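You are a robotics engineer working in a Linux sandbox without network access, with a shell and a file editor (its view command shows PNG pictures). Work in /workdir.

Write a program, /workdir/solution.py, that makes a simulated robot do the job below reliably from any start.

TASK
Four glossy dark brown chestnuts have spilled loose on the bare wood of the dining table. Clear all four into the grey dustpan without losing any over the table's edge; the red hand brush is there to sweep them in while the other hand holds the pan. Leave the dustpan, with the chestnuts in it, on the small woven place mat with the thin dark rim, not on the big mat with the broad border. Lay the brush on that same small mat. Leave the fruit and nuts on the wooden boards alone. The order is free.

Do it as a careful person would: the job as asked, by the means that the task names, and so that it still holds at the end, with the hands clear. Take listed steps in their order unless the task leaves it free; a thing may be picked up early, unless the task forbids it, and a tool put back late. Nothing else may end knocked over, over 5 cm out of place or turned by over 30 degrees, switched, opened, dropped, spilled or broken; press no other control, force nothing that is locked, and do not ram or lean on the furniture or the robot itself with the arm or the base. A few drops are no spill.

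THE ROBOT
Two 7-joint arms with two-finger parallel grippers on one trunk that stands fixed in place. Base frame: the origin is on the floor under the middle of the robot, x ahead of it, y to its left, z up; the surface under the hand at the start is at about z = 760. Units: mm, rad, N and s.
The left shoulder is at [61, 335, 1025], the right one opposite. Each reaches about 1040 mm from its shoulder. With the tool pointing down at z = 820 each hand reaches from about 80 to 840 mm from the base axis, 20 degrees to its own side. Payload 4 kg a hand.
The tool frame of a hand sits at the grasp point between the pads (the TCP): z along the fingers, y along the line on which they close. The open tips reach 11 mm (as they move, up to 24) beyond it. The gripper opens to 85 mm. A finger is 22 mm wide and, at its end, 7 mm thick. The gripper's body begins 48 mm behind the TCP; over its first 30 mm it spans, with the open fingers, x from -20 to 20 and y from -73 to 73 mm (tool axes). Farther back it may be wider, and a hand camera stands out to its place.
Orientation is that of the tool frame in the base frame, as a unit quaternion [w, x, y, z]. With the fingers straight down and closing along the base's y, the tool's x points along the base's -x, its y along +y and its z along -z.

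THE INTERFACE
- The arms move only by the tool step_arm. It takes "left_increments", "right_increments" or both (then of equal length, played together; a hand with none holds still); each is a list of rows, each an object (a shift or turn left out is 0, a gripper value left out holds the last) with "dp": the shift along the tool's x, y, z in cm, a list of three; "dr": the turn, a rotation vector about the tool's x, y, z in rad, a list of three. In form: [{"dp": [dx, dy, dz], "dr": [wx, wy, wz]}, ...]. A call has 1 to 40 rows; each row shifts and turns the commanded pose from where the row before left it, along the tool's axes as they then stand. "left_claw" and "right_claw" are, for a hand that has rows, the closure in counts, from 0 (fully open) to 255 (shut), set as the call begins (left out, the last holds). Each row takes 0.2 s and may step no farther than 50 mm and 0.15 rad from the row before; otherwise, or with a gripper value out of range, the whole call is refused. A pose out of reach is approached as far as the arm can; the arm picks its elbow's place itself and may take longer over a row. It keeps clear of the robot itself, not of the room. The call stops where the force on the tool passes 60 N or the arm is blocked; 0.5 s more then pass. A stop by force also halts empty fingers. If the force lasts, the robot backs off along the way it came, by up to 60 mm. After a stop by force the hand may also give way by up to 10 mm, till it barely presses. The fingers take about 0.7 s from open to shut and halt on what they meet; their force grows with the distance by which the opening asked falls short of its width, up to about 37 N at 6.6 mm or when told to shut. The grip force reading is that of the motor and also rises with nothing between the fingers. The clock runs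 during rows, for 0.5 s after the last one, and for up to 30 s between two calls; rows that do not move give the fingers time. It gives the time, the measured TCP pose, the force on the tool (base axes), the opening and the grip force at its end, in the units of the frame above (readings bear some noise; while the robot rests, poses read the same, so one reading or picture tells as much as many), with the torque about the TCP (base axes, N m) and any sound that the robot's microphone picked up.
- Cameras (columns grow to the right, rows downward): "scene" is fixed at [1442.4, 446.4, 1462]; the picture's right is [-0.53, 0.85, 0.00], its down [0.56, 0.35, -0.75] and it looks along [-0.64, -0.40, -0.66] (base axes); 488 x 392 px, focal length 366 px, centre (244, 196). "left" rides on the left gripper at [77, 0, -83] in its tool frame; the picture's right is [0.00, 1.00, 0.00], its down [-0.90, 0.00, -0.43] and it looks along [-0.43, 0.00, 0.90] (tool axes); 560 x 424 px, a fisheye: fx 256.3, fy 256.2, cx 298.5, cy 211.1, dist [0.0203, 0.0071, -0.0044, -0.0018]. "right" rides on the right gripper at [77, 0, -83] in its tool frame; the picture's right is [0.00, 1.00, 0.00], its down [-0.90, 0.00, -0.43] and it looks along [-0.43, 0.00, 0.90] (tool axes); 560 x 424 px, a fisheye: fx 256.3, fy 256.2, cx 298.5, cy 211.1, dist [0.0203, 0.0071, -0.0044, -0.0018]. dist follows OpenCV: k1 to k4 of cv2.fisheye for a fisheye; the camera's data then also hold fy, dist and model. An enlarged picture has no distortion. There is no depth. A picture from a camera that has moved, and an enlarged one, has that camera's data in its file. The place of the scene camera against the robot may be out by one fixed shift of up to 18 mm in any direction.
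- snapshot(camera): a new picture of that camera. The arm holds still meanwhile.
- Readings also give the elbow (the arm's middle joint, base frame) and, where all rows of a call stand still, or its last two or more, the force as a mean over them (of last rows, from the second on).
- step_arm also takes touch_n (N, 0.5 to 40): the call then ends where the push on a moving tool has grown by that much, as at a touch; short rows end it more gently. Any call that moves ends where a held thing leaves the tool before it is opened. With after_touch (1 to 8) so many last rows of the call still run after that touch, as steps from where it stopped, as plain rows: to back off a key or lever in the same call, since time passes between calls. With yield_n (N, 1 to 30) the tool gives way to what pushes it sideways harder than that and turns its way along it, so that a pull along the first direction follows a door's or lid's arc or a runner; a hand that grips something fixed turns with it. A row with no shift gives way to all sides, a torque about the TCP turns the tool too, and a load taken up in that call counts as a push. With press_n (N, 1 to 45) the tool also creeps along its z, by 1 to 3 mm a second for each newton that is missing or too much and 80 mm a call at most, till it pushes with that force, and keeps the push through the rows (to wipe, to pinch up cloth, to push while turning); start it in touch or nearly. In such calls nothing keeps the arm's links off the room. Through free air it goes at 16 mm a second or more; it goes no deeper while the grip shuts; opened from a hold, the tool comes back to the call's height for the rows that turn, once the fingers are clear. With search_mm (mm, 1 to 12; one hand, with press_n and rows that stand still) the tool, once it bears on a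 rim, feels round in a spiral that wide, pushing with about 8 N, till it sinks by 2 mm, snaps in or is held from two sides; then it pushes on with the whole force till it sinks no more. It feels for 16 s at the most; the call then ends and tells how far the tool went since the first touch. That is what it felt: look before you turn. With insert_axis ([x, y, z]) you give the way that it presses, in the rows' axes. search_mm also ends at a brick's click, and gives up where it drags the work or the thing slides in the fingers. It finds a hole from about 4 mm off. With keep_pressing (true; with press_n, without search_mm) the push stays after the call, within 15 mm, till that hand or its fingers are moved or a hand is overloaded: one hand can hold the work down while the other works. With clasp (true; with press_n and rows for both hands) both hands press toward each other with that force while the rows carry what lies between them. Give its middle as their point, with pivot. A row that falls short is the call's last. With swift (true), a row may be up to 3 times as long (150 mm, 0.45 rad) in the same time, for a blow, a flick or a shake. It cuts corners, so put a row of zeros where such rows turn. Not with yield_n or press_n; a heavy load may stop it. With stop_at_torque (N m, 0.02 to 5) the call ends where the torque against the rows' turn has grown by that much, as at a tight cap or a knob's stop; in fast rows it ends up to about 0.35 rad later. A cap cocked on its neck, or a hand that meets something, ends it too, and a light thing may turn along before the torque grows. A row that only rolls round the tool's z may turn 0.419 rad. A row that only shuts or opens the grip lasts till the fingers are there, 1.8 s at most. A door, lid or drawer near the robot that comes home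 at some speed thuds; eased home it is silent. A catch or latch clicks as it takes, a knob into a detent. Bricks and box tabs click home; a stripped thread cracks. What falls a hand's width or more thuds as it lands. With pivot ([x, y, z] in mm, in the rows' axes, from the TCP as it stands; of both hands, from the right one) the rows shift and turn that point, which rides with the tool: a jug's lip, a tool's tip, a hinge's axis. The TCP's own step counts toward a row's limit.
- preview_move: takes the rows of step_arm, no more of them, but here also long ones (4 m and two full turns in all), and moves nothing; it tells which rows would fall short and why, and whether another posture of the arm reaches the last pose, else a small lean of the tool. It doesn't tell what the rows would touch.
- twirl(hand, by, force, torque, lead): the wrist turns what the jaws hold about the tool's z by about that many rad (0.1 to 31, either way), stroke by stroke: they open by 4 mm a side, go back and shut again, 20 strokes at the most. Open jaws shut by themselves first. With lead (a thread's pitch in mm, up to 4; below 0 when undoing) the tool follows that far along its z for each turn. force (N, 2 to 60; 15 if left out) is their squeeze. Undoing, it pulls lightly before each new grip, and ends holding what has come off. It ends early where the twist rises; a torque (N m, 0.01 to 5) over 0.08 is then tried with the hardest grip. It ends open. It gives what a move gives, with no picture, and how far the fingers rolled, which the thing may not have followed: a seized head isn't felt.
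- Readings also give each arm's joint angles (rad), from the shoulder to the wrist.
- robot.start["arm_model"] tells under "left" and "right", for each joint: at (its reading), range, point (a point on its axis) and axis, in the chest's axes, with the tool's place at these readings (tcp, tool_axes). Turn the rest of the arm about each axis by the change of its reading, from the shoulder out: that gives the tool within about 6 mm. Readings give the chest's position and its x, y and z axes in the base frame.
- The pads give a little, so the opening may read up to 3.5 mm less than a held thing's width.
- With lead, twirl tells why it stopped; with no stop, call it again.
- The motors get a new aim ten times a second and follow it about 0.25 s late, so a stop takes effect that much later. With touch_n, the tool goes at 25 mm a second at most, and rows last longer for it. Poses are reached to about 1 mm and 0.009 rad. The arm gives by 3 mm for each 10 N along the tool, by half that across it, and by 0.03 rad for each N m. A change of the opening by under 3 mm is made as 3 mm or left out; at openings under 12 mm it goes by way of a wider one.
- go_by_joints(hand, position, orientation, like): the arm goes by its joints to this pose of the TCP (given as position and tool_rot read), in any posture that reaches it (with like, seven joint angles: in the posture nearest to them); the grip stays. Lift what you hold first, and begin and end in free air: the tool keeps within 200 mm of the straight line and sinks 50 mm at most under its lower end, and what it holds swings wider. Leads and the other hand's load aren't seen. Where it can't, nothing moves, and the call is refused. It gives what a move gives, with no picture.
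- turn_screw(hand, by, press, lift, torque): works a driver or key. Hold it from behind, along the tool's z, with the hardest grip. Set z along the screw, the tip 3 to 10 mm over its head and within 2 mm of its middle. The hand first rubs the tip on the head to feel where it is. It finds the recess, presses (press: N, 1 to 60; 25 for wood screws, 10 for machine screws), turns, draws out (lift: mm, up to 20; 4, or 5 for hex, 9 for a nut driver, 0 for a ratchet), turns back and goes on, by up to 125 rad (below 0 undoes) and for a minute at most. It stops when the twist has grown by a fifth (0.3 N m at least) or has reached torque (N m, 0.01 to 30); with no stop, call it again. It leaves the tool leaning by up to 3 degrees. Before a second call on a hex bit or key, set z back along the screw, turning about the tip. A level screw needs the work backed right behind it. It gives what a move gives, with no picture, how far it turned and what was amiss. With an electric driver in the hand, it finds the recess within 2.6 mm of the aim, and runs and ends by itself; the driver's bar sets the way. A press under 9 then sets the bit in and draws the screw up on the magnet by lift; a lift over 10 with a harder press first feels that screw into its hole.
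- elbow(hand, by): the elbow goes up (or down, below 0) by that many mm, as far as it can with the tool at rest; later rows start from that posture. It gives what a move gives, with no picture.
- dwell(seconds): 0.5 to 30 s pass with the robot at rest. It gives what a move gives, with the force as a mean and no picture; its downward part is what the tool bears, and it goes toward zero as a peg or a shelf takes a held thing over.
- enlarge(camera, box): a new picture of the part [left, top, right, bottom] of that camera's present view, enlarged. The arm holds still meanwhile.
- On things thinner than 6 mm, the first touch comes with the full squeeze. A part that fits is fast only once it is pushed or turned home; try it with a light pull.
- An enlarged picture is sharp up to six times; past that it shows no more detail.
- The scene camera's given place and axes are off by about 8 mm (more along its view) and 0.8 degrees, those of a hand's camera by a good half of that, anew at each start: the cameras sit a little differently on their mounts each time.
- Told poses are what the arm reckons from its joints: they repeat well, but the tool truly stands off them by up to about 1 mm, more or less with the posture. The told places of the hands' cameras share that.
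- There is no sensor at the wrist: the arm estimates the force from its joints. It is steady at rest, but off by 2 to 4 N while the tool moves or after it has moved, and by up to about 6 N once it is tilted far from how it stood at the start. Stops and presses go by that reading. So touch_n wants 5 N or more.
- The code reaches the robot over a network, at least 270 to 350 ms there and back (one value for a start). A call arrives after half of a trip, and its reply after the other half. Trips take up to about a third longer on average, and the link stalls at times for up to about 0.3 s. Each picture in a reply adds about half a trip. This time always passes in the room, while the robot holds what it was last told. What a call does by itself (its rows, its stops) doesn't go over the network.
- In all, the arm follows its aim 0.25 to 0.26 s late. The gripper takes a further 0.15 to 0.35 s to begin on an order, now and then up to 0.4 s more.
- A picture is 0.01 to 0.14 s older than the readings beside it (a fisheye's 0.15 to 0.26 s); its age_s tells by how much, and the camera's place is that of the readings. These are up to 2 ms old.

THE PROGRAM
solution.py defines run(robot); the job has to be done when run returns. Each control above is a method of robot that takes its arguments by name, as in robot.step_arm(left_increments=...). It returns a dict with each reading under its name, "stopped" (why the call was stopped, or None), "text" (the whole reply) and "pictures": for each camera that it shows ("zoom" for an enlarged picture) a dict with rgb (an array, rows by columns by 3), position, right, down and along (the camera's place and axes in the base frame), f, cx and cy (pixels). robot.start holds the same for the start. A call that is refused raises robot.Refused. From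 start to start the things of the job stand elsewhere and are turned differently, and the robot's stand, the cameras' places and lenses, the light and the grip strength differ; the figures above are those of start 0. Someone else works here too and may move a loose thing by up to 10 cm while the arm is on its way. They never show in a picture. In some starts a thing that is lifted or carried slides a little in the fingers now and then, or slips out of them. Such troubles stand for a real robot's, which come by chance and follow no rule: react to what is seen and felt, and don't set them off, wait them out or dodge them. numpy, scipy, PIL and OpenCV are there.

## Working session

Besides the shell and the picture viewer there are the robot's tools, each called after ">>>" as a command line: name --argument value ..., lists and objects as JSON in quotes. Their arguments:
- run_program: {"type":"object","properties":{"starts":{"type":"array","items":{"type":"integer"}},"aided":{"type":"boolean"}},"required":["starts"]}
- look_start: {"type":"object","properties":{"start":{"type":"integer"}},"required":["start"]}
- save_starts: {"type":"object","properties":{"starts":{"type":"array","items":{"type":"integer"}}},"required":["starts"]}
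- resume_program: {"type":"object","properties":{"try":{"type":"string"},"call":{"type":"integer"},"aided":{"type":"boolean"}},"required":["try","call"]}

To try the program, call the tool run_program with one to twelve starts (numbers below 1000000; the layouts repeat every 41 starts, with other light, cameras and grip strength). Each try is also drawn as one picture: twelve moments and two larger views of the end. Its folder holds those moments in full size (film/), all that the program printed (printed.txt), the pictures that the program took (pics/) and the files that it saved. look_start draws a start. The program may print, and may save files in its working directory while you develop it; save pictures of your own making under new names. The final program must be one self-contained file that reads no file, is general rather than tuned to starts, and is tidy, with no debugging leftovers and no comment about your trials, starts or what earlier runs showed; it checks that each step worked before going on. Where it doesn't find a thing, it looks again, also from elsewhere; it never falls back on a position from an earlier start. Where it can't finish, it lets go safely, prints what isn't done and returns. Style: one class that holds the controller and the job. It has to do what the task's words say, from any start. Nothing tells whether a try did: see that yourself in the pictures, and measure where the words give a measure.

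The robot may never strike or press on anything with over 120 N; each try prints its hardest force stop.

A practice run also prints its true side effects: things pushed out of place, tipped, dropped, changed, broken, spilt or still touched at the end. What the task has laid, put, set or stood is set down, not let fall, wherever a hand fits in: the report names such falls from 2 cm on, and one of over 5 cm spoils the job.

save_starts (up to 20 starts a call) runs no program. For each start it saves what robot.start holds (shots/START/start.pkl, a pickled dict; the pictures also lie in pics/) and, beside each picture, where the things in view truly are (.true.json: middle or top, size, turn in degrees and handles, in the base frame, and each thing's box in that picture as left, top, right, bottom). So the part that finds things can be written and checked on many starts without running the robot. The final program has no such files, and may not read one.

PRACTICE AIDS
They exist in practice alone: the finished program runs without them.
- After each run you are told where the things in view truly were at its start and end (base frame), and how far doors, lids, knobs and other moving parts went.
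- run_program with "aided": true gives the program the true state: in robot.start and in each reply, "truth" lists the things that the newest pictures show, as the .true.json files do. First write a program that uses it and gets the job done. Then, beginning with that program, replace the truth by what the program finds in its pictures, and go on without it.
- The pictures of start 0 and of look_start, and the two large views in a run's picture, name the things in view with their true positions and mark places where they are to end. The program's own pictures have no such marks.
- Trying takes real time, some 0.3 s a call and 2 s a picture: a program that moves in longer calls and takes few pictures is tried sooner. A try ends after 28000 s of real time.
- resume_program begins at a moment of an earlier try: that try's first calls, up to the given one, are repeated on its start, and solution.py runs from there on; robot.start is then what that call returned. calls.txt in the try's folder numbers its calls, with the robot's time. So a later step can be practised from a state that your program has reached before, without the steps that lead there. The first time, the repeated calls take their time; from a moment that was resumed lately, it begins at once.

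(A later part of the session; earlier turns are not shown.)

```bash
cd /workdir; cat src/b_vision.py
```

```text
# ---------------------------------------------------------------- vision

def lens_curve(picture, angle):
    k, square = picture["dist"], angle * angle
    return angle * (1 + square * (k[0] + square * (k[1] + square * (k[2] + square * k[3]))))


def project(picture, points):
    offset = (points - picture["position"]).astype(np.float32)
    x, y, z = (offset @ np.float32(picture[axis]) for axis in ("right", "down", "along"))
    if "dist" in picture:
        radius = np.hypot(x, y) + 1e-6
        scale = lens_curve(picture, np.minimum(np.arctan2(radius, z), 1.5)) / radius
    else:
        scale = 1 / np.maximum(z, 1e-3)
    return (np.float32(picture["cx"] + picture["f"] * scale * x),
            np.float32(picture["cy"] + picture.get("fy", picture["f"]) * scale * y))


def pixel_rays(picture, step):
    """Unit rays through every step-th pixel, and their angles off the camera's axis."""
    rows, columns = picture["rgb"].shape[:2]
    v, u = np.mgrid[0:rows:step, 0:columns:step] + (step - 1) / 2
    x, y = (u - picture["cx"]) / picture["f"], (v - picture["cy"]) / picture["f"]
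    radius = np.hypot(x, y) + 1e-9
    if "dist" in picture:
        angles = np.linspace(0, 1.5, 150)
        angle = np.interp(radius, lens_curve(picture, angles), angles)
    else:
        angle = np.arctan(radius)
    side = np.sin(angle) / radius
    axes = np.array([picture[axis] for axis in ("right", "down", "along")])
    return np.stack([x * side, y * side, np.cos(angle)], -1) @ axes, angle


def behind_fingers(rays, eye, gap):
    """Which rays of a hand camera, all in the tool's frame, meet its own gripper."""
    half, tip = gap / 2, 24 - 13 * (gap / 85) ** 2
    hidden = np.zeros(rays.shape[:2], bool)
    for x in (17, 0, -14):
        reach = (x - eye[0]) / np.minimum(rays[..., 0], -1e-3)
        y, back = np.abs(eye[1] + reach * rays[..., 1]), tip - eye[2] - reach * rays[..., 2]
        window = (y < half - 10 - 0.55 * np.maximum(back - 32, 0)) & (back < tip + 40)
        hidden |= (back > -5) & (y < half + 18 + 0.75 * back) & ~window
    return hidden


def behind_balls(rays, eye, balls):
    hidden = np.zeros(rays.shape[:2], bool)
    for *centre, radius in balls:
        offset = np.array(centre) - eye
        hidden |= rays @ offset > np.sqrt(max(offset @ offset - radius ** 2, 0))
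    return hidden


def tint(rgb):
    """Hue (0 yellow, 1 red; a sheen leaves it as it is) and depth of a warm colour."""
    red, green, blue = np.moveaxis(rgb, -1, 0)
    return (red - green) / np.maximum(red - blue, 4), (red - blue) / red


def make_view(picture, arm_balls, tool=None):
    """A picture laid onto the table's plane, as maps of how well each colour fits.

    Its weight is 0 where the robot or the picture's border hides the table.
    """
    eye = np.asarray(picture["position"], float)
    rgb = cv2.GaussianBlur(np.float32(picture["rgb"]), (0, 0), 0.7) + 5
    rays, angle = pixel_rays(picture, 2)
    hidden = behind_balls(rays, eye, arm_balls) | (angle > 1.02) | (rays[..., 2] > -0.3)
    if tool is not None:
        position, rotation, gap = tool
        hidden |= behind_fingers(rays @ rotation, (eye - position) @ rotation, gap)
    clear = cv2.resize(np.float32(~hidden), rgb.shape[1::-1])

    hue, depth = tint(rgb)
    wood = rgb[(clear > 0.99) & (depth > 0.55) & (hue > 0.28) & (hue < 0.54)]
    red, green, blue = np.median(wood, 0) if len(wood) > 3000 else (137, 100, 47)
    rgb[..., 0] *= np.clip((green - WOOD_HUE * blue) / (1 - WOOD_HUE) / red, 0.87, 1.13)

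    u, v = project(picture, np.dstack([GRID, np.full(SHAPE, TABLE, np.float32)]))
    seen = cv2.remap(clear, u, v, cv2.INTER_LINEAR) > 0.99
    top = cv2.remap(rgb, u, v, cv2.INTER_LINEAR, borderMode=cv2.BORDER_REPLICATE)
    hue, depth = tint(top)
    light = np.log(top[..., 1] / np.float32(green))
    glare = ramp(top[..., 1], 150, 200) * ramp(depth, 0.45, 0.3)
    steep = (eye[2] - TABLE) / np.hypot(length(GRID - np.float32(eye[:2])), eye[2] - TABLE)
    maps = dict(
        weight=seen * steep ** 2 * (1 - 0.9 * glare), hue=hue, depth=depth, light=light,
        red=ramp(hue, 0.74, 0.84) * ramp(depth, 0.3, 0.5),
        straw=ramp(hue, 0.3, 0.2) * ramp(depth, 0.17, 0.24),
        grey=ramp(depth, 0.22, 0.1) * ramp(light, -1.35, -1.05),
        brown=(ramp(hue, 0.5, 0.58) * ramp(hue, 0.85, 0.77) * ramp(depth, 0.15, 0.3)
               * ramp(light, 0.1, -0.3)))
    return SimpleNamespace(eye=eye, **{name: np.float16(layer) for name, layer in maps.items()})


def widened(view):
    """A view with its maps, which are kept at half precision, fit for filtering."""
    return SimpleNamespace(**{name: np.float32(layer) for name, layer in vars(view).items()})


def cast(view, points):
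    """Where points (x, y, height above the table) appear on the table's plane."""
    height = view.eye[2] - TABLE
    scale = height / np.maximum(height - points[..., 2:3], 15)
    return view.eye[:2] + (points[..., :2] - view.eye[:2]) * scale


def raised(view, layer, height, cell=CELL):
    """One of a view's maps as it falls on the plane that far above the table."""
    scale = (view.eye[2] - TABLE) / (view.eye[2] - TABLE - height)
    row, column = cell_of(view.eye) * (1 - scale)
    step = scale * cell / CELL
    size = (int(SHAPE[1] * CELL / cell), int(SHAPE[0] * CELL / cell))
    return cv2.warpAffine(layer, np.array([[step, 0, column], [0, step, row]]), size,
                          flags=cv2.INTER_LINEAR | cv2.WARP_INVERSE_MAP)


def agreement(views, parts, place):
    """How well the views show a thing's parts at a place, and the most that they could."""
    total = most = 0.0
    placed = [to_base(place, points) for _, points in parts]
    for view in views:
        outlines = [cast(view, points) for points in placed]
        cells = cell_of(np.concatenate(outlines))
        low = np.clip(np.floor(cells.min(0)).astype(int), 0, SHAPE)
        high = np.clip(np.ceil(cells.max(0)).astype(int) + 1, 0, SHAPE)
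        window = np.s_[low[0]:high[0], low[1]:high[1]]
        if not view.weight[window].any():
            continue
        labels = np.zeros(high - low, np.uint8)
        for number, outline in enumerate(outlines, 1):
            fill(labels, outline, number, corner=low)
        for number, (colour, _) in enumerate(parts, 1):
            inside = labels == number
            weight = np.float32(view.weight[window][inside])
            if colour == "shaded":
                total += weight @ view.grey[window][inside]
            elif colour == "straw":
                total += 0.3 * weight @ view.straw[window][inside]
            else:
                total += weight @ (2 * getattr(view, colour)[window][inside] - 1)
                most += weight.sum()
    return total, most


def climb(value, start, steps, last):
    """Pattern search for the highest value, down to that share of the first steps."""
    best, top = np.array(start, float), value(start)
    moves = np.concatenate([steps, -np.asarray(steps)])
    share = 1.0
    while share >= last:
        improved = False
        for move in moves:
            trial = best + move * share
            result = value(trial)
            if result > top:
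                best, top, improved = trial, result, True
        share *= 1.0 if improved else 0.5
    return best, top


def refine(views, look, place, step=12.0):
    """Fit a thing's outline to the views, beginning at a place.

    The cameras sit a little off their marks, so each view may then shift it slightly.
    """
    parts = LOOKS[look]
    views = sorted(views, key=lambda view: -agreement([view], parts, place)[1])[:5]
    along, across = heading(place[2]), heading(place[2] + np.pi / 2)
    steps = np.array([(*along, 0), (*across, 0), (0, 0, 1 / 130),
                      (*across * 0.6, 1 / 130), (*across * -0.6, 1 / 130)])
    joint, _ = climb(lambda p: agreement(views, parts, p)[0], place, step * steps, 0.7 / step)
    fits = []
    for view in views:
        stiffness = agreement([view], parts, joint)[1] / 30 ** 2
        own, _ = climb(lambda p: agreement([view], parts, p)[0]
                       - stiffness * length(p[:2] - joint[:2]) ** 2, joint, 4 * steps[:2], 0.25)
        fits.append((*own, *agreement([view], parts, own)))
    fits = np.array(fits)
    total, most = fits[:, 3:].sum(0)
    return SimpleNamespace(look=look, place=np.average(fits[:, :3], 0, fits[:, 4] + 1e-6),
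                           total=total, seen=most * CELL ** 2, quality=total / max(most, 1e-6))


def best_matches(layer, cell, stencil, yaws, count):
    """The places where a stencil (a function of local x and y) fits a map best."""
    half = int(360 / cell)
    offsets = cell * (np.moveaxis(np.indices((2 * half + 1,) * 2), 0, -1) - half)
    found = []
    for yaw in yaws:
        kernel = np.float32(stencil(*np.moveaxis(to_local((0, 0, yaw), offsets), -1, 0)))
        response = cv2.filter2D(layer, -1, kernel, borderType=cv2.BORDER_CONSTANT)
        index = np.unravel_index(response.argmax(), response.shape)
        found.append((response[index], np.array([*(ORIGIN + cell * np.array(index)), yaw])))
    chosen = []
    for _, place in sorted(found, key=lambda item: -item[0]):
        if all(length(place[:2] - other[:2]) > 100 or abs(wrap(place[2] - other[2])) > 0.7
               for other in chosen):
            chosen.append(place)
    return chosen[:count]


def find_thing(views, name):
    """Search the whole table for the pan or the brush; None if it doesn't show."""
    def pan(x, y):
        body = (np.abs(x - 64) < 107) & (np.abs(y) < 122)
        near = (np.abs(x - 64) < 150) & (np.abs(y) < 165)
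        return np.where(body | ((np.abs(x + 105) < 65) & (np.abs(y) < 12)), 1.0, -0.7 * near)

    def brush(x, y):
        return np.where((np.abs(x) < 142) & (np.abs(y) < 16), 1.0,
                        -0.5 * ((np.abs(x) < 170) & (np.abs(y) < 45)))

    fits = []
    for look in (look for look in LOOKS if look.startswith(name)):
        colour, height, stencil = (("grey", 20, pan) if name == "pan" else
                                   ("red", 62 if look == "brush" else 25, brush))
        layer = sum(raised(view, cv2.blur(getattr(view, colour) * view.weight, (3, 3)), height, 7.5)
                    for view in map(widened, views))
        for place in best_matches(layer, 7.5, stencil, np.arange(36) * np.pi / 18, 4):
            fits.append(refine(views, look, place, 24.0))
    best = max(fits, key=lambda fit: fit.total)
    return best if best.quality > 0.4 and best.seen > 1500 else None


def find_mat(views):
    """The place of the small mat, by its size and its thin dark rim; None if it doesn't show."""
    weight, woven, rim = 0.05, 0, 0
    for view in map(widened, views):
        weight += view.weight
        hue, depth = cv2.blur(view.hue, (5, 5)), cv2.blur(view.depth, (5, 5))
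        streaks = cv2.blur(np.abs(view.light - cv2.blur(view.light, (5, 5))), (9, 9))
        woven += view.weight * (ramp(depth, 0.58, 0.48) * ramp(depth, 0.15, 0.25)
                                * ramp(hue, 0.6, 0.52) * ramp(streaks, 0.01, 0.03))
        smooth = cv2.GaussianBlur(view.light, (0, 0), 1.0)
        groove = cv2.morphologyEx(smooth, cv2.MORPH_BLACKHAT, disc(4))
        rim += view.weight * ramp(groove, 0.1, 0.5) * ramp(view.depth, 0.5, 0.3)
    woven, rim = np.float32(woven / weight), np.float32(rim / weight)

    def stencil(x, y):
        beyond = np.maximum(np.abs(x) - MAT_SIZE[0] / 2, np.abs(y) - MAT_SIZE[1] / 2)
        return np.where(beyond < 0, 1.0, -1.5 * (beyond < 35))

    half = MAT_SIZE / 2 - 4
    run = np.linspace(-1, 1, 60)
    sides = np.array([half * p for s in (-1, 1) for p in
                      (np.stack([run, run * 0 + s], -1), np.stack([run * 0 + s, run], -1))])

    def on_rim(layer, place):
        cells = cell_of(to_base(place, sides.reshape(-1, 2))).T
        return ndimage.map_coordinates(layer, cells, order=1).reshape(4, -1).mean(1)

    fits = []
    blurs = [cv2.GaussianBlur(rim, (0, 0), sigma) for sigma in (6, 2.5, 1)]
    coarse = raised(views[0], cv2.blur(woven, (4, 4)), 0, 10.0)
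    for place in best_matches(coarse, 10.0, stencil, np.arange(36) * np.pi / 36, 4):
        for layer in blurs:
            place, _ = climb(lambda p: on_rim(layer, p).sum(), place, np.diag([8, 8, 0.03]), 0.05)
        inside = sample(woven, to_base(place, sides.reshape(-1, 2) * 0.7)).mean()
        fits.append((np.sort(on_rim(blurs[-1], place))[1:].mean() * min(inside, 0.5), place))
    value, place = max(fits, key=lambda fit: fit[0])
    return place if value > 0.06 else None


def find_edge(views):
    """The table's near edge, as a place on it whose x points onto the table.

    The floor shows beyond it, in places; on its other side there is none.
    """
    floor = wood = 0
    for view in views:
        weight = np.float32(view.weight) * (view.weight > 0.25) * (view.depth > 0.3)
        floor += weight * (view.hue > 0.56)
        wood += weight * (view.hue > 0.3) * (view.hue < 0.5)
    seen = (floor > 0) & (length(GRID) < 1100)
    points, votes = GRID[seen], (floor / (floor + wood + 0.05))[seen]
    step = np.repeat([-4, 0, 1], [24, 1, 24])

    def best_line(yaw):
        bands = np.clip(np.rint(points @ heading(yaw) / CELL), 0, 500).astype(int)
        response = np.convolve(np.bincount(bands, votes, 501), step, "same")[80:400]
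        return response.max(), (80 + response.argmax()) * CELL

    yaw = max(np.arange(-1.4, 1.41, 0.03), key=lambda a: best_line(a)[0])
    yaw = max(yaw + np.arange(-0.04, 0.041, 0.004), key=lambda a: best_line(a)[0])
    return np.array([*(best_line(yaw)[1] * heading(yaw)), yaw])


def outline_of(view, things, margin):
    """Where things, given as (look, place), hide the table in a view."""
    mask = np.zeros(SHAPE, np.uint8)
    for look, place in things:
        for _, points in LOOKS[look]:
            fill(mask, cast(view, to_base(place, points)), 1)
    return cv2.dilate(mask, disc(round(margin / CELL))) > 0


def nut_maps(views, hiders):
    """How much each cell looks like a chestnut's middle, and how well it is seen."""
    radius = CELL * length(np.moveaxis(np.indices((29, 29)), 0, -1) - 14)
    core, ring = (np.float32(m / m.sum()) for m in (radius < 13, (radius > 22) & (radius < 33)))
    total, support = np.zeros(SHAPE, np.float32), np.zeros(SHAPE, np.float32)
    for view in map(widened, views):
        shown = ~outline_of(view, hiders, 3)
        weight = cv2.erode(raised(view, view.weight * shown, 11), disc(4))
        odd = np.maximum(ramp(view.hue, 0.48, 0.56) * ramp(view.depth, 0.15, 0.3),
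                         ramp(view.light, -0.7, -1.1)) * shown * (view.weight > 0)
        score = (cv2.filter2D(raised(view, view.brown, 11), -1, core)
                 - cv2.filter2D(raised(view, odd, 11), -1, ring))
        total += weight * (cv2.dilate(score, disc(2)) * 0.8 + score * 0.2)
        support += weight
    return total / (support + 0.1), support


def peaks(layer, least, count):
    """The highest peaks of a map as rows of x, y and height, a chestnut's width apart."""
    layer, found = layer.copy(), []
    while len(found) < count and layer.max() > least:
        row, column = np.unravel_index(layer.argmax(), SHAPE)
        found.append((*GRID[row, column], layer[row, column]))
        cv2.circle(layer, (int(column), int(row)), round(26 / CELL), 0, -1)
    return np.reshape(found, (-1, 3))


def find_chestnuts(views, pan, brush):
    """The maps of loose chestnuts, and those in the pan in its frame (None if it doesn't show)."""
    score, support = nut_maps(views, [("walls", pan), (brush.look, brush.place)])
    local = np.float32(to_local(pan, GRID))
    x, y = np.moveaxis(local, -1, 0)
    inside = (x > PAN_BACK) & (x < PAN_LIP) & (np.abs(y) < PAN_SIDE)
    load = to_local(pan, peaks(score * inside, 0.25, CHESTNUTS))
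    load = load[load[:, 0] < PAN_SAFE]
    inside[inside] = (x[inside] < PAN_SAFE) | (nearest(local[inside], load) < 26)
    shown = (support[(np.abs(x - 65) < 45) & (np.abs(y) < 85)] > 0.12).mean() > 0.9
    return score * ~inside, support, load if shown else None


def find_heights(views, edge, things):
    """How high other things stand around the table, on the coarse grid.

    Space is free where a view looks through it onto bare wood, the floor or one of the things.
    """
    levels = np.arange(0, 201, 20)
    free = np.zeros((len(levels),) + COARSE_GRID.shape[:2], bool)
    inside = to_local(edge, GRID)[..., 0]
    for view in map(widened, views):
        wood = ((view.hue > 0.32) & (view.hue < 0.56) & (view.depth > 0.3) & (view.depth < 0.8)
                & (view.light > -0.9))
        floor = (view.hue > 0.52) & (view.depth > 0.2)
        bare = (wood & (inside > -15)) | (floor & (inside < 15)) | outline_of(view, things, 15)
        bare = cv2.morphologyEx(np.uint8(bare), cv2.MORPH_CLOSE, disc(2)) * (view.weight > 0.12)
        bare = np.float32(cv2.erode(bare, disc(2)))
        free |= np.array([raised(view, bare, level, COARSE) > 0.5 for level in levels])
    standing = np.logical_and.accumulate(~free).sum(0) * 20.0
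    beside = np.where(free[:6].all(0), 0.0, 110.0)
    heights = np.float32(np.where(inside[::4, ::4] > 0, standing, beside))
    return ndimage.grey_opening(heights, 2)
```

```bash
cd /workdir; sed -n 1,350p src/c_plan.py
```

```text
# ---------------------------------------------------------------- planning

SHOULDER = {"left": np.array([60.0, 335.0, 1025.0]), "right": np.array([60.0, -335.0, 1025.0])}
UPPER_ARM, FOREARM, WRIST = 421.0, 314.0, 309.5
REACH = 728.0
SWING = 130.0          # mm of way that a turn of one rad counts for
REGRIP = 500.0         # mm of way that a change of grip counts for
HEAD = 60.0            # the middle of the bristles along the brush
BEHIND = 34.0          # from a chestnut's middle to the brush's face where that comes down
DEEP = 78.0            # how far into the pan the brush's face goes
OTHER = {"pan": "brush", "brush": "pan"}


def string(start, end, radius):
    """Balls (x, y, z, radius) along a line."""
    count = int(length(np.subtract(end, start)) / (1.4 * radius)) + 2
    return np.column_stack([np.linspace(start, end, count), np.full(count, radius)])


def make_grips(name, ways):
    """Grips from rows of: grasp point, the camera's side, tilts, width, cost, fit for the work."""
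    return [SimpleNamespace(name=name, hand=hand, point=np.array(point, float), yaw=yaw, tilt=tilt,
                            width=width, cost=cost, work=work)
            for hand in HANDS for point, yaw, tilts, width, cost, work in ways for tilt in tilts]


def pan_body():
    ways = [((-85, 0, 44), 0, (0.75,), 22, 0, True), ((-85, 0, 44), 0, (0.35,), 22, 60, True),
            ((-85, 0, 44), 0, (0, 0.95), 22, 100, False),
            ((-100, 0, 47), np.pi, (0, 0.4), 22, 60, False)]
    for wall in (-121, 121):
        ways += [((20, wall, 34), np.pi, (0, 0.4, 0.75), 3, 130, False),
                 ((45, wall, 28), np.pi, (1.0,), 3, 400, False),
                 ((20, wall, 35), 0, (0, 0.4), 3, 140, False),
                 ((-42, 0.55 * wall, 38), -np.copysign(np.pi / 2, wall), (0.4, 0.8), 3, 180, False)]
    balls = np.concatenate([
        mirrored(string((160, 111, 8), (-32, 111, 44), 14)),
        string((-32, -90, 44), (-32, 90, 44), 14), string((160, -90, 0), (160, 90, 0), 14),
        mirrored(string((10, 50, 0), (115, 50, 0), 50)), string((-55, 0, 44), (-160, 0, 55), 13)])
    return SimpleNamespace(balls=balls, grips=make_grips("pan", ways),
                           foot=box(-10, 100, 55, 0, 0), middle=np.array([[45.0, 0]]), overhang=-25)


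def brush_body(side):
    """The brush on its bristles (side 0), or toppled with them pointing to that side."""
    y, z = (-24 * side, 26) if side else (0, 62)
    ways = [((-49, y, z), 0, (0.3,), 22, 0, True), ((-54, y, z), 0, (0.7,), 22, 100, True),
            ((-46, y, z), np.pi, (0,), 22, 100, True), ((-46, y, z), np.pi, (0.4,), 22, 60, False),
            ((-46, y, z), 0, (0,), 22, 40, False), ((-105, y, z + 4), 0, (0.8,), 22, 300, False)]
    if side:
        slant = 0.065 * side
        ways = [(point, yaw + slant, *rest) for point, yaw, *rest in ways]
        balls = np.concatenate([mirrored(string((0, 19, 18), (122, 19, 18), 21)),
                                string((-30, y, 18), (-130, 1.2 * y, 18), 13)])
    else:
        ways += [((30, 0, 56), np.pi, (0, 0.4, 0.8), 36, 70, False),
                 ((60, 0, 56), 0, (0, 0.5), 36, 100, False),
                 ((100, 0, 56), np.pi, (0.4, 0.8), 36, 250, False)]
        balls = np.concatenate([string((0, 0, 45), (122, 0, 45), 21),
                                string((-30, 0, 60), (-130, 0, 66), 13)])
    face = 39.0 if side else 19.0
    return SimpleNamespace(balls=balls, grips=make_grips("brush", ways), face=face, overhang=60,
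                           foot=box(-14, 136, face, 0, 0), middle=np.array([[25.0, 0]]),
                           sides=np.array([side] if side else [1, -1], float))


BODIES = {"pan": pan_body(), "brush": brush_body(0),
          "brush, bristles left": brush_body(1), "brush, bristles right": brush_body(-1)}


def upright(yaw, tilt):
    """Tool axes with the camera toward yaw and the fingers leaning that way by tilt."""
    c, s = np.cos(tilt), np.sin(tilt)
    return turn(np.multiply.outer(yaw, [0, 0, 1.0])) @ np.array([[c, 0, s], [0, -1, 0], [s, 0, -c]])


def tool_pose(grip, places, lift=0.0):
    places = np.asarray(places, float)
    position = to_base(places, grip.point[None])[..., 0, :] + [0, 0, TABLE + lift]
    return position, upright(places[..., 2] + grip.yaw, grip.tilt)


def dot(a, b):
    return (a * b).sum(-1)


def posture(hand, position, rotation):
    """The arm with its elbow up: wrist, elbow, the tool's roll, and the slack to its limits."""
    x, y, z = np.moveaxis(rotation, -1, 0)
    wrist = position - WRIST * z
    far = length(wrist - SHOULDER[hand])[..., None]
    along = (wrist - SHOULDER[hand]) / far
    side = np.cross([0, 0, 1.0], along)
    side /= length(side)[..., None] + 1e-9
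    out = np.minimum((UPPER_ARM ** 2 - FOREARM ** 2 + far ** 2) / (2 * far), UPPER_ARM)
    up = np.sqrt(UPPER_ARM ** 2 - out ** 2)
    elbow = SHOULDER[hand] + out * along + up * np.cross(along, side)
    forearm = (wrist - elbow) / length(wrist - elbow)[..., None]
    straight = dot(forearm, z)
    hinge = side - (dot(side, z) / (1.001 + straight))[..., None] * (forearm + z)
    roll = np.arctan2(dot(hinge, x), -dot(hinge, y))
    slack = np.min([REACH - far[..., 0], far[..., 0] - 280, wrist[..., 0] - 90,
                    200 * (straight + 0.33), 200 * (2.7 - np.abs(roll))], 0)
    return wrist, elbow, roll, slack


def arm_balls(hand, position, rotation, gap, elbow=None):
    """Balls (x, y, height above the table, radius) that stand for a hand and its arm."""
    wrist, elbow_up = posture(hand, position, rotation)[:2]
    elbow = elbow_up if elbow is None else elbow
    own = np.concatenate([
        mirrored([(0, gap / 2 + 3, 11, 12), (0, gap / 2 + 10, -20, 17), (0, 46, -58, 26)]),
        [(77, 0, -95, 30), (0, 0, -100, 45), (0, 0, -160, 48), (0, 0, -230, 48)]])
    centres = [position[..., None, :] + own[:, :3] @ np.swapaxes(rotation, -1, -2)]
    for start, end in ((wrist, elbow), (elbow, SHOULDER[hand])):
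        shares = np.arange(4)[:, None] / 4
        centres.append(start[..., None, :] + shares * (end - start)[..., None, :])
    centres = np.concatenate(centres, -2) - [0, 0, TABLE]
    radii = np.broadcast_to(np.append(own[:, 3], [55.0] * 8), centres.shape[:-1])
    return np.concatenate([centres, radii[..., None]], -1)


def obstacle_field(heights):
    """Distance to the other things, with a margin, in cells of (height, x, y)."""
    grown = np.maximum(cv2.dilate(heights, disc(2)), cv2.dilate(heights * (heights > 90), disc(3)))
    solid = COARSE * np.arange(34)[:, None, None] < grown + COARSE * (grown > 0)
    field = np.full((76,) + heights.shape, 120, np.float32)
    field[:34] = np.minimum(COARSE * ndimage.distance_transform_edt(~solid) - COARSE / 2, 120)
    return field


def voxel_of(points):
    return np.concatenate([points[..., 2:3] / COARSE, cell_of(points, COARSE)], -1)


def balls_of(thing):
    """Balls that stand for a thing and for the arm that holds it."""
    balls = to_base(thing.place, BODIES[thing.look].balls)
    if thing.grip is None:
        return balls
    pose = tool_pose(thing.grip, thing.place)
    return np.concatenate([balls, arm_balls(thing.grip.hand, *pose, thing.grip.width)], -2)


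def make_space(scene, balls=()):
    """The room that is left beside the other things, these balls and the chestnuts."""
    field = scene.field.copy()

    def add(ball):
        middle, reach = voxel_of(ball), ball[3] / COARSE + 8
        window = tuple(slice(int(np.clip(m - reach, 0, n)), int(np.clip(m + reach + 1, 0, n)))
                       for m, n in zip(middle, field.shape))
        apart = np.sqrt(sum((axis - m) ** 2 for axis, m in zip(np.ogrid[window], middle)))
        np.minimum(field[window], COARSE * apart - ball[3] - 6, out=field[window])

    for ball in balls:
        add(ball)
    flat = field[:10].min(0)
    nuts = np.full(flat.shape, 200.0)
    for nut in scene.nuts:
        add(np.array([*nut, 0, 12]))
        nuts = np.minimum(nuts, length(COARSE_GRID - nut) - NUT_RADIUS)
    return SimpleNamespace(field=field, flats=np.stack([flat, nuts]), edge=scene.edge,
                           mat=scene.mat, nuts=scene.nuts, refused=scene.refused)


def on_table(space, points):
    return to_local(space.edge, points)[..., 0]


def on_mat(space, points):
    return (MAT_SIZE / 2 - np.abs(to_local(space.mat, points))).min(-1)


def toll(slack, comfort):
    """0 with comfortable slack, 3 with almost none, and no way without."""
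    return np.where(slack > 0, 3 * ramp(slack, comfort, 0) ** 2, np.inf)


def way_between(a, b):
    return np.hypot(length(a[..., :2] - b[..., :2]), SWING * wrap(a[..., 2] - b[..., 2]))


def thing_room(space, look, places):
    """How far a thing keeps from obstacles and from chestnuts, and its weight from the edge."""
    body = BODIES[look]
    balls = to_base(places, body.balls)
    room, nuts = (sample(space.flats, balls, COARSE) - balls[..., 3]).min(-1)
    inland = on_table(space, to_base(places, body.middle))[..., 0]
    return np.minimum(room, inland + body.overhang), nuts, inland


def arm_room(space, grip, places):
    """The least slack of the arm in its limits and beside obstacles."""
    position, rotation = tool_pose(grip, places.reshape(-1, 3))
    slack = posture(grip.hand, position, rotation)[3]
    for hand, spot, axes in space.refused:
        if hand == grip.hand:
            apart = length(position - spot) + 150 * length((rotation - axes).reshape(-1, 9))
            slack = np.minimum(slack, apart - 70)
    able = slack > -80
    balls = arm_balls(grip.hand, position[able], rotation[able], grip.width + 30)
    index = np.clip(np.rint(voxel_of(balls)).astype(int), 0, np.array(space.field.shape) - 1)
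    clear = (space.field[tuple(np.moveaxis(index, -1, 0))] - balls[..., 3]).min(-1)
    slack[able] = np.minimum(slack[able], clear)
    return slack.reshape(places.shape[:-1])


def footing(space, look, places):
    """How far a thing's foot keeps from the table's edge."""
    return on_table(space, to_base(places, BODIES[look].foot)).min(-1)


def astride(space, look, places):
    """Whether a thing is over the mat's edge, or nearly."""
    inside = on_mat(space, to_base(places, BODIES[look].balls[:, :2]))
    return (inside.max(-1) > -25) & (inside.min(-1) < 15)


def nut_gap(scene, look, places):
    """How far a thing keeps from the chestnuts."""
    balls = to_base(places, BODIES[look].balls)
    return (nearest(balls, scene.nuts) - balls[..., 3]).min(-1) - NUT_RADIUS


def rest_room(space, look, places):
    """How well a thing can be left at places: on the table, level and clear of chestnuts."""
    room = np.minimum(footing(space, look, places) - 5, thing_room(space, look, places)[1] - 12)
    if look == "brush":
        inside = on_mat(space, to_base(places, BODIES[look].foot))
        room = np.minimum(room, np.maximum(inside.min(-1), -inside.max(-1)) - 5)
    return room


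def excused(slack, places, start_slack, start):
    """A thing that is already in a tight spot may leave it."""
    return slack + max(4 - start_slack, 0) * ramp(way_between(places, start), 150, 70)


def thing_toll(space, thing, places):
    room, nuts, inland = thing_room(space, thing.look, places)
    room = excused(room, places, thing_room(space, thing.look, thing.place)[0], thing.place)
    return (1 + toll(room, 35) + 3 * ramp(nuts, 20, 5) + 5 * ramp(inland, 70, 0)
            + 0.7 * astride(space, thing.look, places))


def arm_toll(space, thing, grip, places):
    slack = arm_room(space, grip, places)
    if grip is thing.grip:
        slack = excused(slack, places, arm_room(space, grip, thing.place), thing.place)
    return toll(slack, 25)


def line(a, b, step=8.0):
    """Places from a to b, turning the short way."""
    change = np.append(b[:2] - a[:2], wrap(b[2] - a[2]))
    return a + np.linspace(0, 1, int(way_between(a, b) / step) + 2)[:, None] * change


def trace(path, step=8.0):
    return np.concatenate([path[:1]] + [line(a, b, step)[1:] for a, b in zip(path, path[1:])])


def line_cost(space, thing, grip, a, b):
    places = line(a, b)
    tolls = thing_toll(space, thing, places) + arm_toll(space, thing, grip, places)
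    return tolls.mean() * max(way_between(a, b), 1e-3)


def straighten(space, thing, grip, path):
    """Cut the corners of a path wherever that costs no more."""
    steps = [min(line_cost(space, thing, grip, a, b), 12 * way_between(a, b))
             for a, b in zip(path, path[1:])]
    kept = [0]
    while kept[-1] < len(path) - 1:
        first = kept[-1]
        kept.append(next((last for last in range(len(path) - 1, first + 1, -1)
                          if line_cost(space, thing, grip, path[first], path[last])
                          <= 1.05 * sum(steps[first:last])), first + 1))
    return path[kept]


def all_places(xs, ys):
    return np.stack(np.meshgrid(xs, ys, np.arange(24) * np.pi / 12), -1).reshape(-1, 3)


def lattice(space, step):
    places = all_places(np.arange(100, 1200, step), np.arange(-1150, 1151, step))
    return places[(on_table(space, places) > -70) & (length(places[:, :2]) < 1180)]


def plan_legs(space, thing, grips, end, end_cost):
    """The cheapest legs that take a thing to an end, with a change of grip between them.

    end is a place to try beside the lattice, and end_cost(grip, places, is_end) is the cost of
    stopping at places. None if there is no way.
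    """
    held = thing.grip
    if held and end_cost(held, end[None], np.array([True]))[0] == 0:
        straight = line_cost(space, thing, held, thing.place, end)
        if straight < 2 * way_between(thing.place, end) + 100:
            return [SimpleNamespace(grip=held, path=np.array([thing.place, end]), leave=False)]
    nodes = np.concatenate([[thing.place, end], lattice(space, 25.0)])
    base = np.concatenate([thing_toll(space, thing, part) for part in np.array_split(nodes, 10)])
    usable = np.isfinite(base)
    nodes, base, is_end = nodes[usable], base[usable], (np.arange(len(nodes)) == 1)[usable]
    count = len(nodes)
    tree = cKDTree(np.column_stack([nodes[:, :2], SWING * heading(nodes[:, 2])]))
    a, b = tree.query_pairs(44, output_type="ndarray").T
    span = way_between(nodes[a], nodes[b]) + 0.01
    rest = REGRIP + 40 * toll(rest_room(space, thing.look, nodes), 25)
    grips = list(grips) + ([held] if held else [])
    tolls = [arm_toll(space, thing, grip, nodes) for grip in grips]

    arrival = np.where(np.arange(count) == 0, 0.0, np.inf)
    stages, best = [], (np.inf, 0, 0, 0)
    while len(stages) < 5 and arrival.min() < best[0]:
        costs, parents = np.full((len(grips), count), np.inf), {}
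        for number, (grip, extra) in enumerate(zip(grips, tolls)):
            entry = arrival + (0 if grip is held else grip.cost + 120 * extra)
            sources = np.flatnonzero(np.isfinite(entry))
            if not len(sources) or (held and (grip is held) == bool(stages)):
                continue
            weight = span * (base[a] + extra[a] + base[b] + extra[b]) / 2
            ok = np.isfinite(weight)
            graph = sparse.csr_matrix(
                (np.concatenate([weight[ok], weight[ok], entry[sources] + 1]),
                 (np.concatenate([a[ok], b[ok], np.full(len(sources), count)]),
                  np.concatenate([b[ok], a[ok], sources]))), (count + 1, count + 1))
            reached, parents[number] = dijkstra(graph, indices=count, return_predecessors=True)
            costs[number] = reached[:count] + 60 * extra
            near = np.flatnonzero(costs[number] < best[0])
            if len(near):
                total = costs[number, near] + end_cost(grip, nodes[near], is_end[near])
                best = min(best, (total.min(), len(stages), number, near[total.argmin()]))
        stages.append((parents, costs.argmin(0)))
        arrival = costs.min(0) + rest
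    if not np.isfinite(best[0]):
        return None

    _, last, number, node = best
    legs = []
    for stage in range(last, -1, -1):
        number = number if stage == last else stages[stage][1][node]
        parents, path = stages[stage][0][number], [node]
        while parents[path[-1]] != count:
            path.append(parents[path[-1]])
        node = path[-1]
```

```bash
cd /workdir; sed -n 351,700p src/c_plan.py
```

```text
        legs.insert(0, SimpleNamespace(grip=grips[number], leave=stage < last, path=straighten(
            space, thing, grips[number], nodes[path[::-1]])))
    return legs


def changed(thing, **values):
    return SimpleNamespace(**{**vars(thing), **values})


def after(things, legs):
    """The things as they will be after these legs."""
    things = dict(things)
    for leg in legs:
        things[leg.grip.name] = changed(things[leg.grip.name], place=leg.path[-1],
                                        grip=None if leg.leave else changed(leg.grip))
    return things


def free_grips(thing, other):
    """Grips by a hand that doesn't hold the other thing, and that spare the thing's load."""
    return [grip for grip in BODIES[thing.look].grips
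            if not (other and other.grip and other.grip.hand == grip.hand)
            and (length(thing.load - grip.point[:2]) > 50 * (grip.width < 10)).all()]


def plan_bring(scene, things, name, goals):
    """Legs that bring a thing to its goal, the other one making way or freeing its hand."""
    thing, other, goal = things[name], things[OTHER[name]], goals[name]

    def arrived(grip, _, is_end):
        fits = goal.grip is None or same_grip(grip, goal.grip)
        return np.where(is_end & fits, 0, np.inf)

    def plan(beside, hands_beside):
        space = make_space(scene, balls_of(beside) if beside else ())
        return plan_legs(space, thing, free_grips(thing, hands_beside), goal.place, arrived)

    legs = plan(other, other)
    if legs and len(legs) <= 3:
        return legs
    wished = plan(None, other) or (other.grip and plan(None, None))
    if not wished or (legs and len(legs) <= len(wished) + 1):
        return legs
    swept = make_space(scene, np.concatenate([
        balls_of(changed(thing, place=place, grip=leg.grip))
        for leg in wished for place in trace(leg.path, 60.0)]))
    needed = {leg.grip.hand for leg in wished}
    later = make_space(scene, balls_of(changed(thing, place=goal.place, grip=goal.grip)))
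    next_grips = [grip for grip in free_grips(other, goal) if grip.work]

    def aside(grip, places, is_end):
        stays = rest_room(swept, other.look, places)
        if grip.hand not in needed:
            stays = np.minimum(stays, arm_room(swept, grip, places))
        handy = np.max([arm_room(later, own, places) for own in next_grips], 0) > 10
        return (60 * (toll(thing_room(swept, other.look, places)[0] - 15, 30) + toll(stays, 20))
                + np.where(is_end, 0, 300) + REGRIP * (not grip.work and grip.hand not in needed)
                + 3 * REGRIP * ~handy)

    first = plan_legs(make_space(scene, balls_of(thing)), other, free_grips(other, thing),
                      goals[OTHER[name]].place, aside)
    if not first:
        return legs
    first[-1].leave = first[-1].grip.hand in needed
    other = after(things, first)[OTHER[name]]
    second = plan(other, other)
    return first + second if second else legs


def plan_rest(scene, things, name):
    """The leg that takes a held thing to where it can be left; none if it can be left as it is."""
    thing = things[name]
    space = make_space(scene, balls_of(things[OTHER[name]]))

    def room(places):
        return np.minimum(rest_room(space, thing.look, places),
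                          thing_room(space, thing.look, places)[0])

    if room(thing.place) > 0:
        return []
    return plan_legs(space, thing, [], thing.place,
                     lambda _grip, places, _is_end: 60 * toll(room(places), 20))


def plan_draw_out(scene, things):
    """The leg that takes the brush out of the pan by its mouth; none if it isn't in there."""
    pan, brush = things["pan"], things["brush"]
    x, y = to_local(pan.place, to_base(brush.place, BODIES[brush.look].balls[:, :2])).T
    inside = (x > PAN_BACK) & (x < PAN_LIP + 15) & (np.abs(y) < PAN_SIDE)
    head = BODIES[brush.look].balls[:, 0] >= 0
    if not (inside & head).any():
        return []
    out = (PAN_LIP + 55 - x[head].min()) * np.append(heading(pan.place[2]), 0)
    path, space = np.array([brush.place, brush.place + out]), make_space(scene, balls_of(pan))
    grip = brush.grip or max(free_grips(brush, pan), key=lambda grip: min(
        arm_room(space, grip, line(*path)).min(), 20) - 0.02 * grip.cost)
    return [SimpleNamespace(grip=grip, path=path, leave=False)]


def same_grip(a, b):
    if a is None or b is None:
        return a is b
    return all(np.array_equal(value, vars(b)[key]) for key, value in vars(a).items())


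def plan_in_turn(scene, things, goals, first):
    """Legs that bring one thing to its goal, then the other, and so on till both are there."""
    def there(thing, goal):
        return way_between(thing.place, goal.place) < 1 and same_grip(thing.grip, goal.grip)

    legs = []
    for name in (first, OTHER[first]) * 2:
        if not there(after(things, legs)[name], goals[name]):
            more = plan_bring(scene, after(things, legs), name, goals)
            if not more:
                return None
            more[-1].leave = goals[name].grip is None
            legs += more
    return legs if all(there(t, goals[name]) for name, t in after(things, legs).items()) else None


def effort(legs):
    return sum(150 + REGRIP * leg.leave + way_between(leg.path[1:], leg.path[:-1]).sum()
               for leg in legs)


def plan_goals(scene, things, goals):
    """Legs that bring pan and brush to their goals; a goal without a grip is to be left there."""
    plans = [plan_in_turn(scene, things, goals, "pan")]
    if plans[0] is None or len(plans[0]) > 2:
        plans.append(plan_in_turn(scene, things, goals, "brush"))
    return min((legs for legs in plans if legs is not None), key=effort, default=None)


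def in_frame(frames, x, y, yaw):
    """Places given in the frames of other places; all broadcast."""
    frames = np.asarray(frames, float)
    c, s = np.cos(frames[..., 2]), np.sin(frames[..., 2])
    return np.stack(np.broadcast_arrays(frames[..., 0] + c * x - s * y,
                                        frames[..., 1] + s * x + c * y, frames[..., 2] + yaw), -1)


def work_grips(space, thing, places):
    """For each row of places, the cheapest working grip that holds the thing at all of them."""
    grips = [grip for grip in BODIES[thing.look].grips
             if grip.work and (grip.hand == space.brush_hand) == (grip.name == "brush")]
    costs = np.array([
        60 * toll(arm_room(space, grip, places).min(-1), 25)
        + (0 if same_grip(grip, thing.grip) else grip.cost + REGRIP * bool(thing.grip))
        for grip in grips])
    return costs.min(0), np.array(grips, object)[costs.argmin(0)]


def rate_strokes(space, brush, frames, first, last, across, side):
    """Strokes along the -x of frames: the brush's face from first to last, its middle at across.

    Gives each one's places, cost and grip, and which chestnuts it takes along.
    """
    along = first[:, None] + (last - first)[:, None] * np.linspace(0, 1, 7)
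    places = in_frame(frames[:, None], along + BODIES[brush.look].face,
                      (across - side * HEAD)[:, None], side[:, None] * np.pi / 2)
    room, nut_room, inland = thing_room(space, brush.look, places)
    cost, grips = work_grips(space, brush, places)
    cost += 60 * (toll(room.min(1), 30) + toll(nut_room[:, 0] - 7, 8)) + 0.5 * (first - last)
    cost += 200 * ramp(inland, 40, -20).mean(1)

    x, y = np.moveaxis(to_local(frames[:, None], space.nuts), -1, 0)
    off = np.abs(y - across[:, None])
    met = (x < first[:, None] + 15) & (x > last[:, None] - 25) & (off < 100)
    taken = met & (off < 57)
    start = on_table(space, space.nuts)
    ends = in_frame(frames[:, None], last[:, None] - NUT_RADIUS, y, 0)
    inward = -np.cos(frames[:, 2:] - space.edge[2])
    danger = (80 * toll(on_table(space, ends) - np.minimum(start, 70), 40)
              + 60 * toll(sample(space.flats[0], ends, COARSE) - 10, 70)
              + 900 * ramp(start, 70, 30) * ramp(inward, 0.5, 0) + 200 * ramp(off, 35, 57))
    cost += np.where(met, danger + ~taken * (300 + 900 * ramp(start, 90, 40)), 0).sum(1)
    return places, cost, grips, taken


def rate_pans(space, pan, places):
    """The cost and the grip of holding the pan at places, ready for chestnuts."""
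    room, nut_room, _ = thing_room(space, "pan", places)
    cost, grips = work_grips(space, pan, places[:, None])
    way = way_between(places, pan.place)
    cost += np.where(way < 1, 0, 300 + 0.5 * way + 60 * (toll(room, 30) + toll(nut_room - 8, 15)))
    lip = to_base(places, [(PAN_LIP, -70), (PAN_LIP, 70)])
    front = to_base(places, [(x, y) for x in (PAN_LIP, 120, 70) for y in (-PAN_SIDE, 0, PAN_SIDE)])
    cost += 60 * toll(on_table(space, lip).min(-1), 40)
    cost += 250 * ((on_mat(space, front).max(-1) > -5) & (on_mat(space, lip).min(-1) < 5))
    return cost, grips


def rate_sweeps(space, things, pans, x, y):
    """Sweeps into the pan at these places, of a chestnut at x and y in its frame."""
    cost, pan_grips = rate_pans(space, things["pan"], pans)
    sides = BODIES[things["brush"].look].sides
    fit = np.repeat(np.flatnonzero(np.isfinite(cost) & (np.abs(y) < 56) & (x > DEEP)), len(sides))
    pans, cost, pan_grips, x, y = (value[fit] for value in (pans, cost, pan_grips, x, y))
    strokes, extra, grips, taken = rate_strokes(
        space, things["brush"], pans, np.maximum(x + BEHIND, PAN_LIP + 35), np.full(len(x), DEEP),
        np.clip(y - np.clip(y, -30, 30), -14, 14), np.resize(sides, len(x)))
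    cost += extra + 2 * np.abs(y)
    return [SimpleNamespace(cost=cost[k] - 300 * max(taken[k].sum() - 1, 0), inside=True,
                            pan=pans[k], pan_grip=pan_grips[k], stroke=strokes[k], grip=grips[k],
                            taken=taken[k], direction=-heading(pans[k, 2]))
            for k in np.flatnonzero(np.isfinite(cost))]


def direct_sweeps(space, things):
    nuts = space.nuts
    index, yaw, gap, offset = (axis.ravel() for axis in np.meshgrid(
        np.arange(len(nuts)), np.arange(24) * np.pi / 12, [55, 100, 160, 240], [-30, 0, 30]))
    pans = in_frame(np.column_stack([nuts[index], yaw]), -PAN_LIP - gap, offset, 0)
    pans = np.concatenate([[things["pan"].place] * len(nuts), pans])
    return rate_sweeps(space, things, pans,
                       *to_local(pans, nuts[np.append(np.arange(len(nuts)), index)]).T)


def gathering_sweeps(space, things):
    """Strokes that only bring a chestnut in front of the pan, or nearer to there."""
    pans = np.concatenate([[things["pan"].place], lattice(space, 50.0)])
    mouth = PAN_LIP + 110
    ready = rate_sweeps(space, things, pans, np.full(len(pans), mouth), np.zeros(len(pans)))
    if not ready:
        return []
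    mouths = to_base([way.pan for way in ready], [(mouth, 0)])[:, 0]
    index, yaw, far, across, side = (axis.ravel() for axis in np.meshgrid(
        np.arange(len(space.nuts)), np.arange(24) * np.pi / 12, [60.0, 110, 170, 240, 320],
        [-55.0, -30, 0, 30, 55], BODIES[things["brush"].look].sides))
    frames = np.column_stack([space.nuts[index], yaw])
    strokes, cost, grips, taken = rate_strokes(
        space, things["brush"], frames, np.full(len(far), BEHIND), NUT_RADIUS - far, across, side)
    ways = []
    for k in np.flatnonzero(np.isfinite(cost)):
        left = length(mouths - in_frame(frames[k], -far[k], 0, 0)[:2])
        rest = np.array([way.cost for way in ready]) + 5 * np.maximum(left - 25, 0)
        rest[left > length(mouths - frames[k, :2]) - 40] = np.inf
        for best in np.argsort(rest)[:2]:
            ways.append(changed(ready[best], cost=250 + cost[k] + rest[best], stroke=strokes[k],
                                grip=grips[k], taken=taken[k], inside=False,
                                direction=-heading(yaw[k])))
    return [way for way in ways if np.isfinite(way.cost)]


def keeps_apart(things, way):
    """Whether the brush and its arm stay clear of the pan and its arm all through a stroke."""
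    still = balls_of(changed(things["pan"], place=way.pan, grip=way.pan_grip))
    moving = balls_of(changed(things["brush"], place=way.stroke, grip=way.grip))
    apart = length(moving[..., None, :3] - still[:, :3]) - moving[..., None, 3] - still[:, 3]
    brush, pan = (len(BODIES[things[name].look].balls) for name in ("brush", "pan"))
    ahead = to_base(way.stroke[-1], [(10, 0), (HEAD, 0), (110, 0)]) + 40 * way.direction
    pushed = (nearest(still[:pan], ahead) - still[:pan, 3]).min()
    return apart[:, brush:, pan:].min() > 30 and (way.inside or min(apart.min(), pushed - 15) > 15)


def plan_sweep(scene, things):
    """The next stroke, and the legs that make pan and brush ready for it; None if there is none."""
    spaces = [changed(make_space(scene), brush_hand=hand) for hand in HANDS]
    ways = []
    for sweeps in (direct_sweeps, gathering_sweeps):
        if all(way.cost > 600 or not keeps_apart(things, way) for way in ways):
            ways += [way for space in spaces for way in sweeps(space, things)]
    tried = []
    for way in sorted(ways, key=lambda way: way.cost):
        if any(way_between(way.pan, old.pan) + way_between(way.stroke[0], old.stroke[0]) < 120
               for old in tried) or not keeps_apart(things, way):
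            continue
        legs = plan_goals(scene, things, {
            "pan": SimpleNamespace(place=way.pan, grip=way.pan_grip),
            "brush": SimpleNamespace(place=way.stroke[0], grip=way.grip)})
        if legs is not None:
            return way, legs
        tried.append(way)
        if len(tried) == 8:
            break
    return None


def mat_places(space, thing):
    """Places for a thing that lie wholly on the mat, the cheapest first, and their costs."""
    local = all_places(np.arange(-260, 261, 10.0), np.arange(-170, 171, 10.0))
    places = np.concatenate([[thing.place], in_frame(space.mat, *local.T)])
    margin = mat_margin(space, thing.look, places)
    places, margin = places[margin > 8], margin[margin > 8]
    way = way_between(places, thing.place)
    holds = [60 * toll(arm_room(space, grip, places), 25) + grip.cost * (grip is not thing.grip)
             + (0 if grip is thing.grip else 2 * REGRIP if thing.grip else 0)
             for grip in free_grips(thing, None) + ([thing.grip] if thing.grip else [])]
    cost = np.where((way < 1) & (thing.grip is None), -2000,
                    np.min(holds, 0) + 0.5 * way + 150 * toll(margin - 8, 30))
    order = np.argsort(cost)[:np.isfinite(cost).sum()]
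    return places[order], cost[order]


def mat_margin(space, look, places):
    return on_mat(space, to_base(places, np.concatenate([p for _, p in LOOKS[look]]))).min(-1)


def plan_tidy(scene, things):
    """Legs that leave pan and brush on the mat, side by side; None if there are none."""
    space = make_space(scene)
    (pans, pan_cost), (brushes, brush_cost) = (mat_places(space, things[name]) for name in OTHER)
    pans, pan_cost = (value[::len(pans) // 500 + 1] for value in (pans, pan_cost))
    brushes, brush_cost = (value[:6000][::min(len(brushes), 6000) // 1500 + 1]
                           for value in (brushes, brush_cost))
    points = to_base(brushes, BODIES[things["brush"].look].balls)
    cost = np.empty((len(pans), len(brushes)))
    for row, pan in enumerate(pans):
        local = to_local(pan, points)
        apart = np.min([length(np.maximum(np.abs(local - middle) - half, 0)) for middle, half in
                        (((64, 0), (108, PAN_SIDE)), ((-107, 0), (65, 11)))], 0) - points[..., 3]
        cost[row] = pan_cost[row] + brush_cost + 100 * toll(apart.min(-1) - 20, 40)
    for _ in range(8):
        if not np.isfinite(cost).any():
            break
        row, column = np.unravel_index(cost.argmin(), cost.shape)
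        legs = plan_goals(scene, things, {
            "pan": SimpleNamespace(place=pans[row], grip=None),
            "brush": SimpleNamespace(place=brushes[column], grip=None)})
        if legs is not None:
            return legs
        unlike = way_between(pans, pans[row])[:, None] + way_between(brushes, brushes[column])
        cost[unlike < 120] = np.inf
    return None


def plan_drag(scene, things, home):
    """How to press on a free spot of the mat, and the path that drags the mat home by it."""
    shift, spin = home[:2] - scene.mat[:2], wrap(2 * (home[2] - scene.mat[2])) / 2
    starts = in_frame(scene.mat, *all_places(np.arange(-250, 251, 20), np.arange(-160, 161, 20)).T)
    x, y = (starts[:, :2] - scene.mat[:2]).T
    turns = (x * shift[1] - y * shift[0]) / (MAT_SIZE @ MAT_SIZE / 12)
    ends = starts + np.column_stack([shift[0] - turns * y, shift[1] + turns * x, turns])
    beside = make_space(scene, np.concatenate([balls_of(thing) for thing in things.values()]))
    grips, space = make_grips("mat", [((0, 0, 30), 0, (0, 0.3), 0, 0, False)]), make_space(scene)
    rooms = [np.minimum(arm_room(beside, grip, starts), arm_room(space, grip, ends))
             for grip in grips]
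    costs = toll(np.array(rooms), 25) + 10 * np.abs(turns - spin)
    number, best = np.unravel_index(costs.argmin(), costs.shape)
    return (grips[number], line(starts[best], ends[best])) if np.isfinite(costs.min()) else None
```

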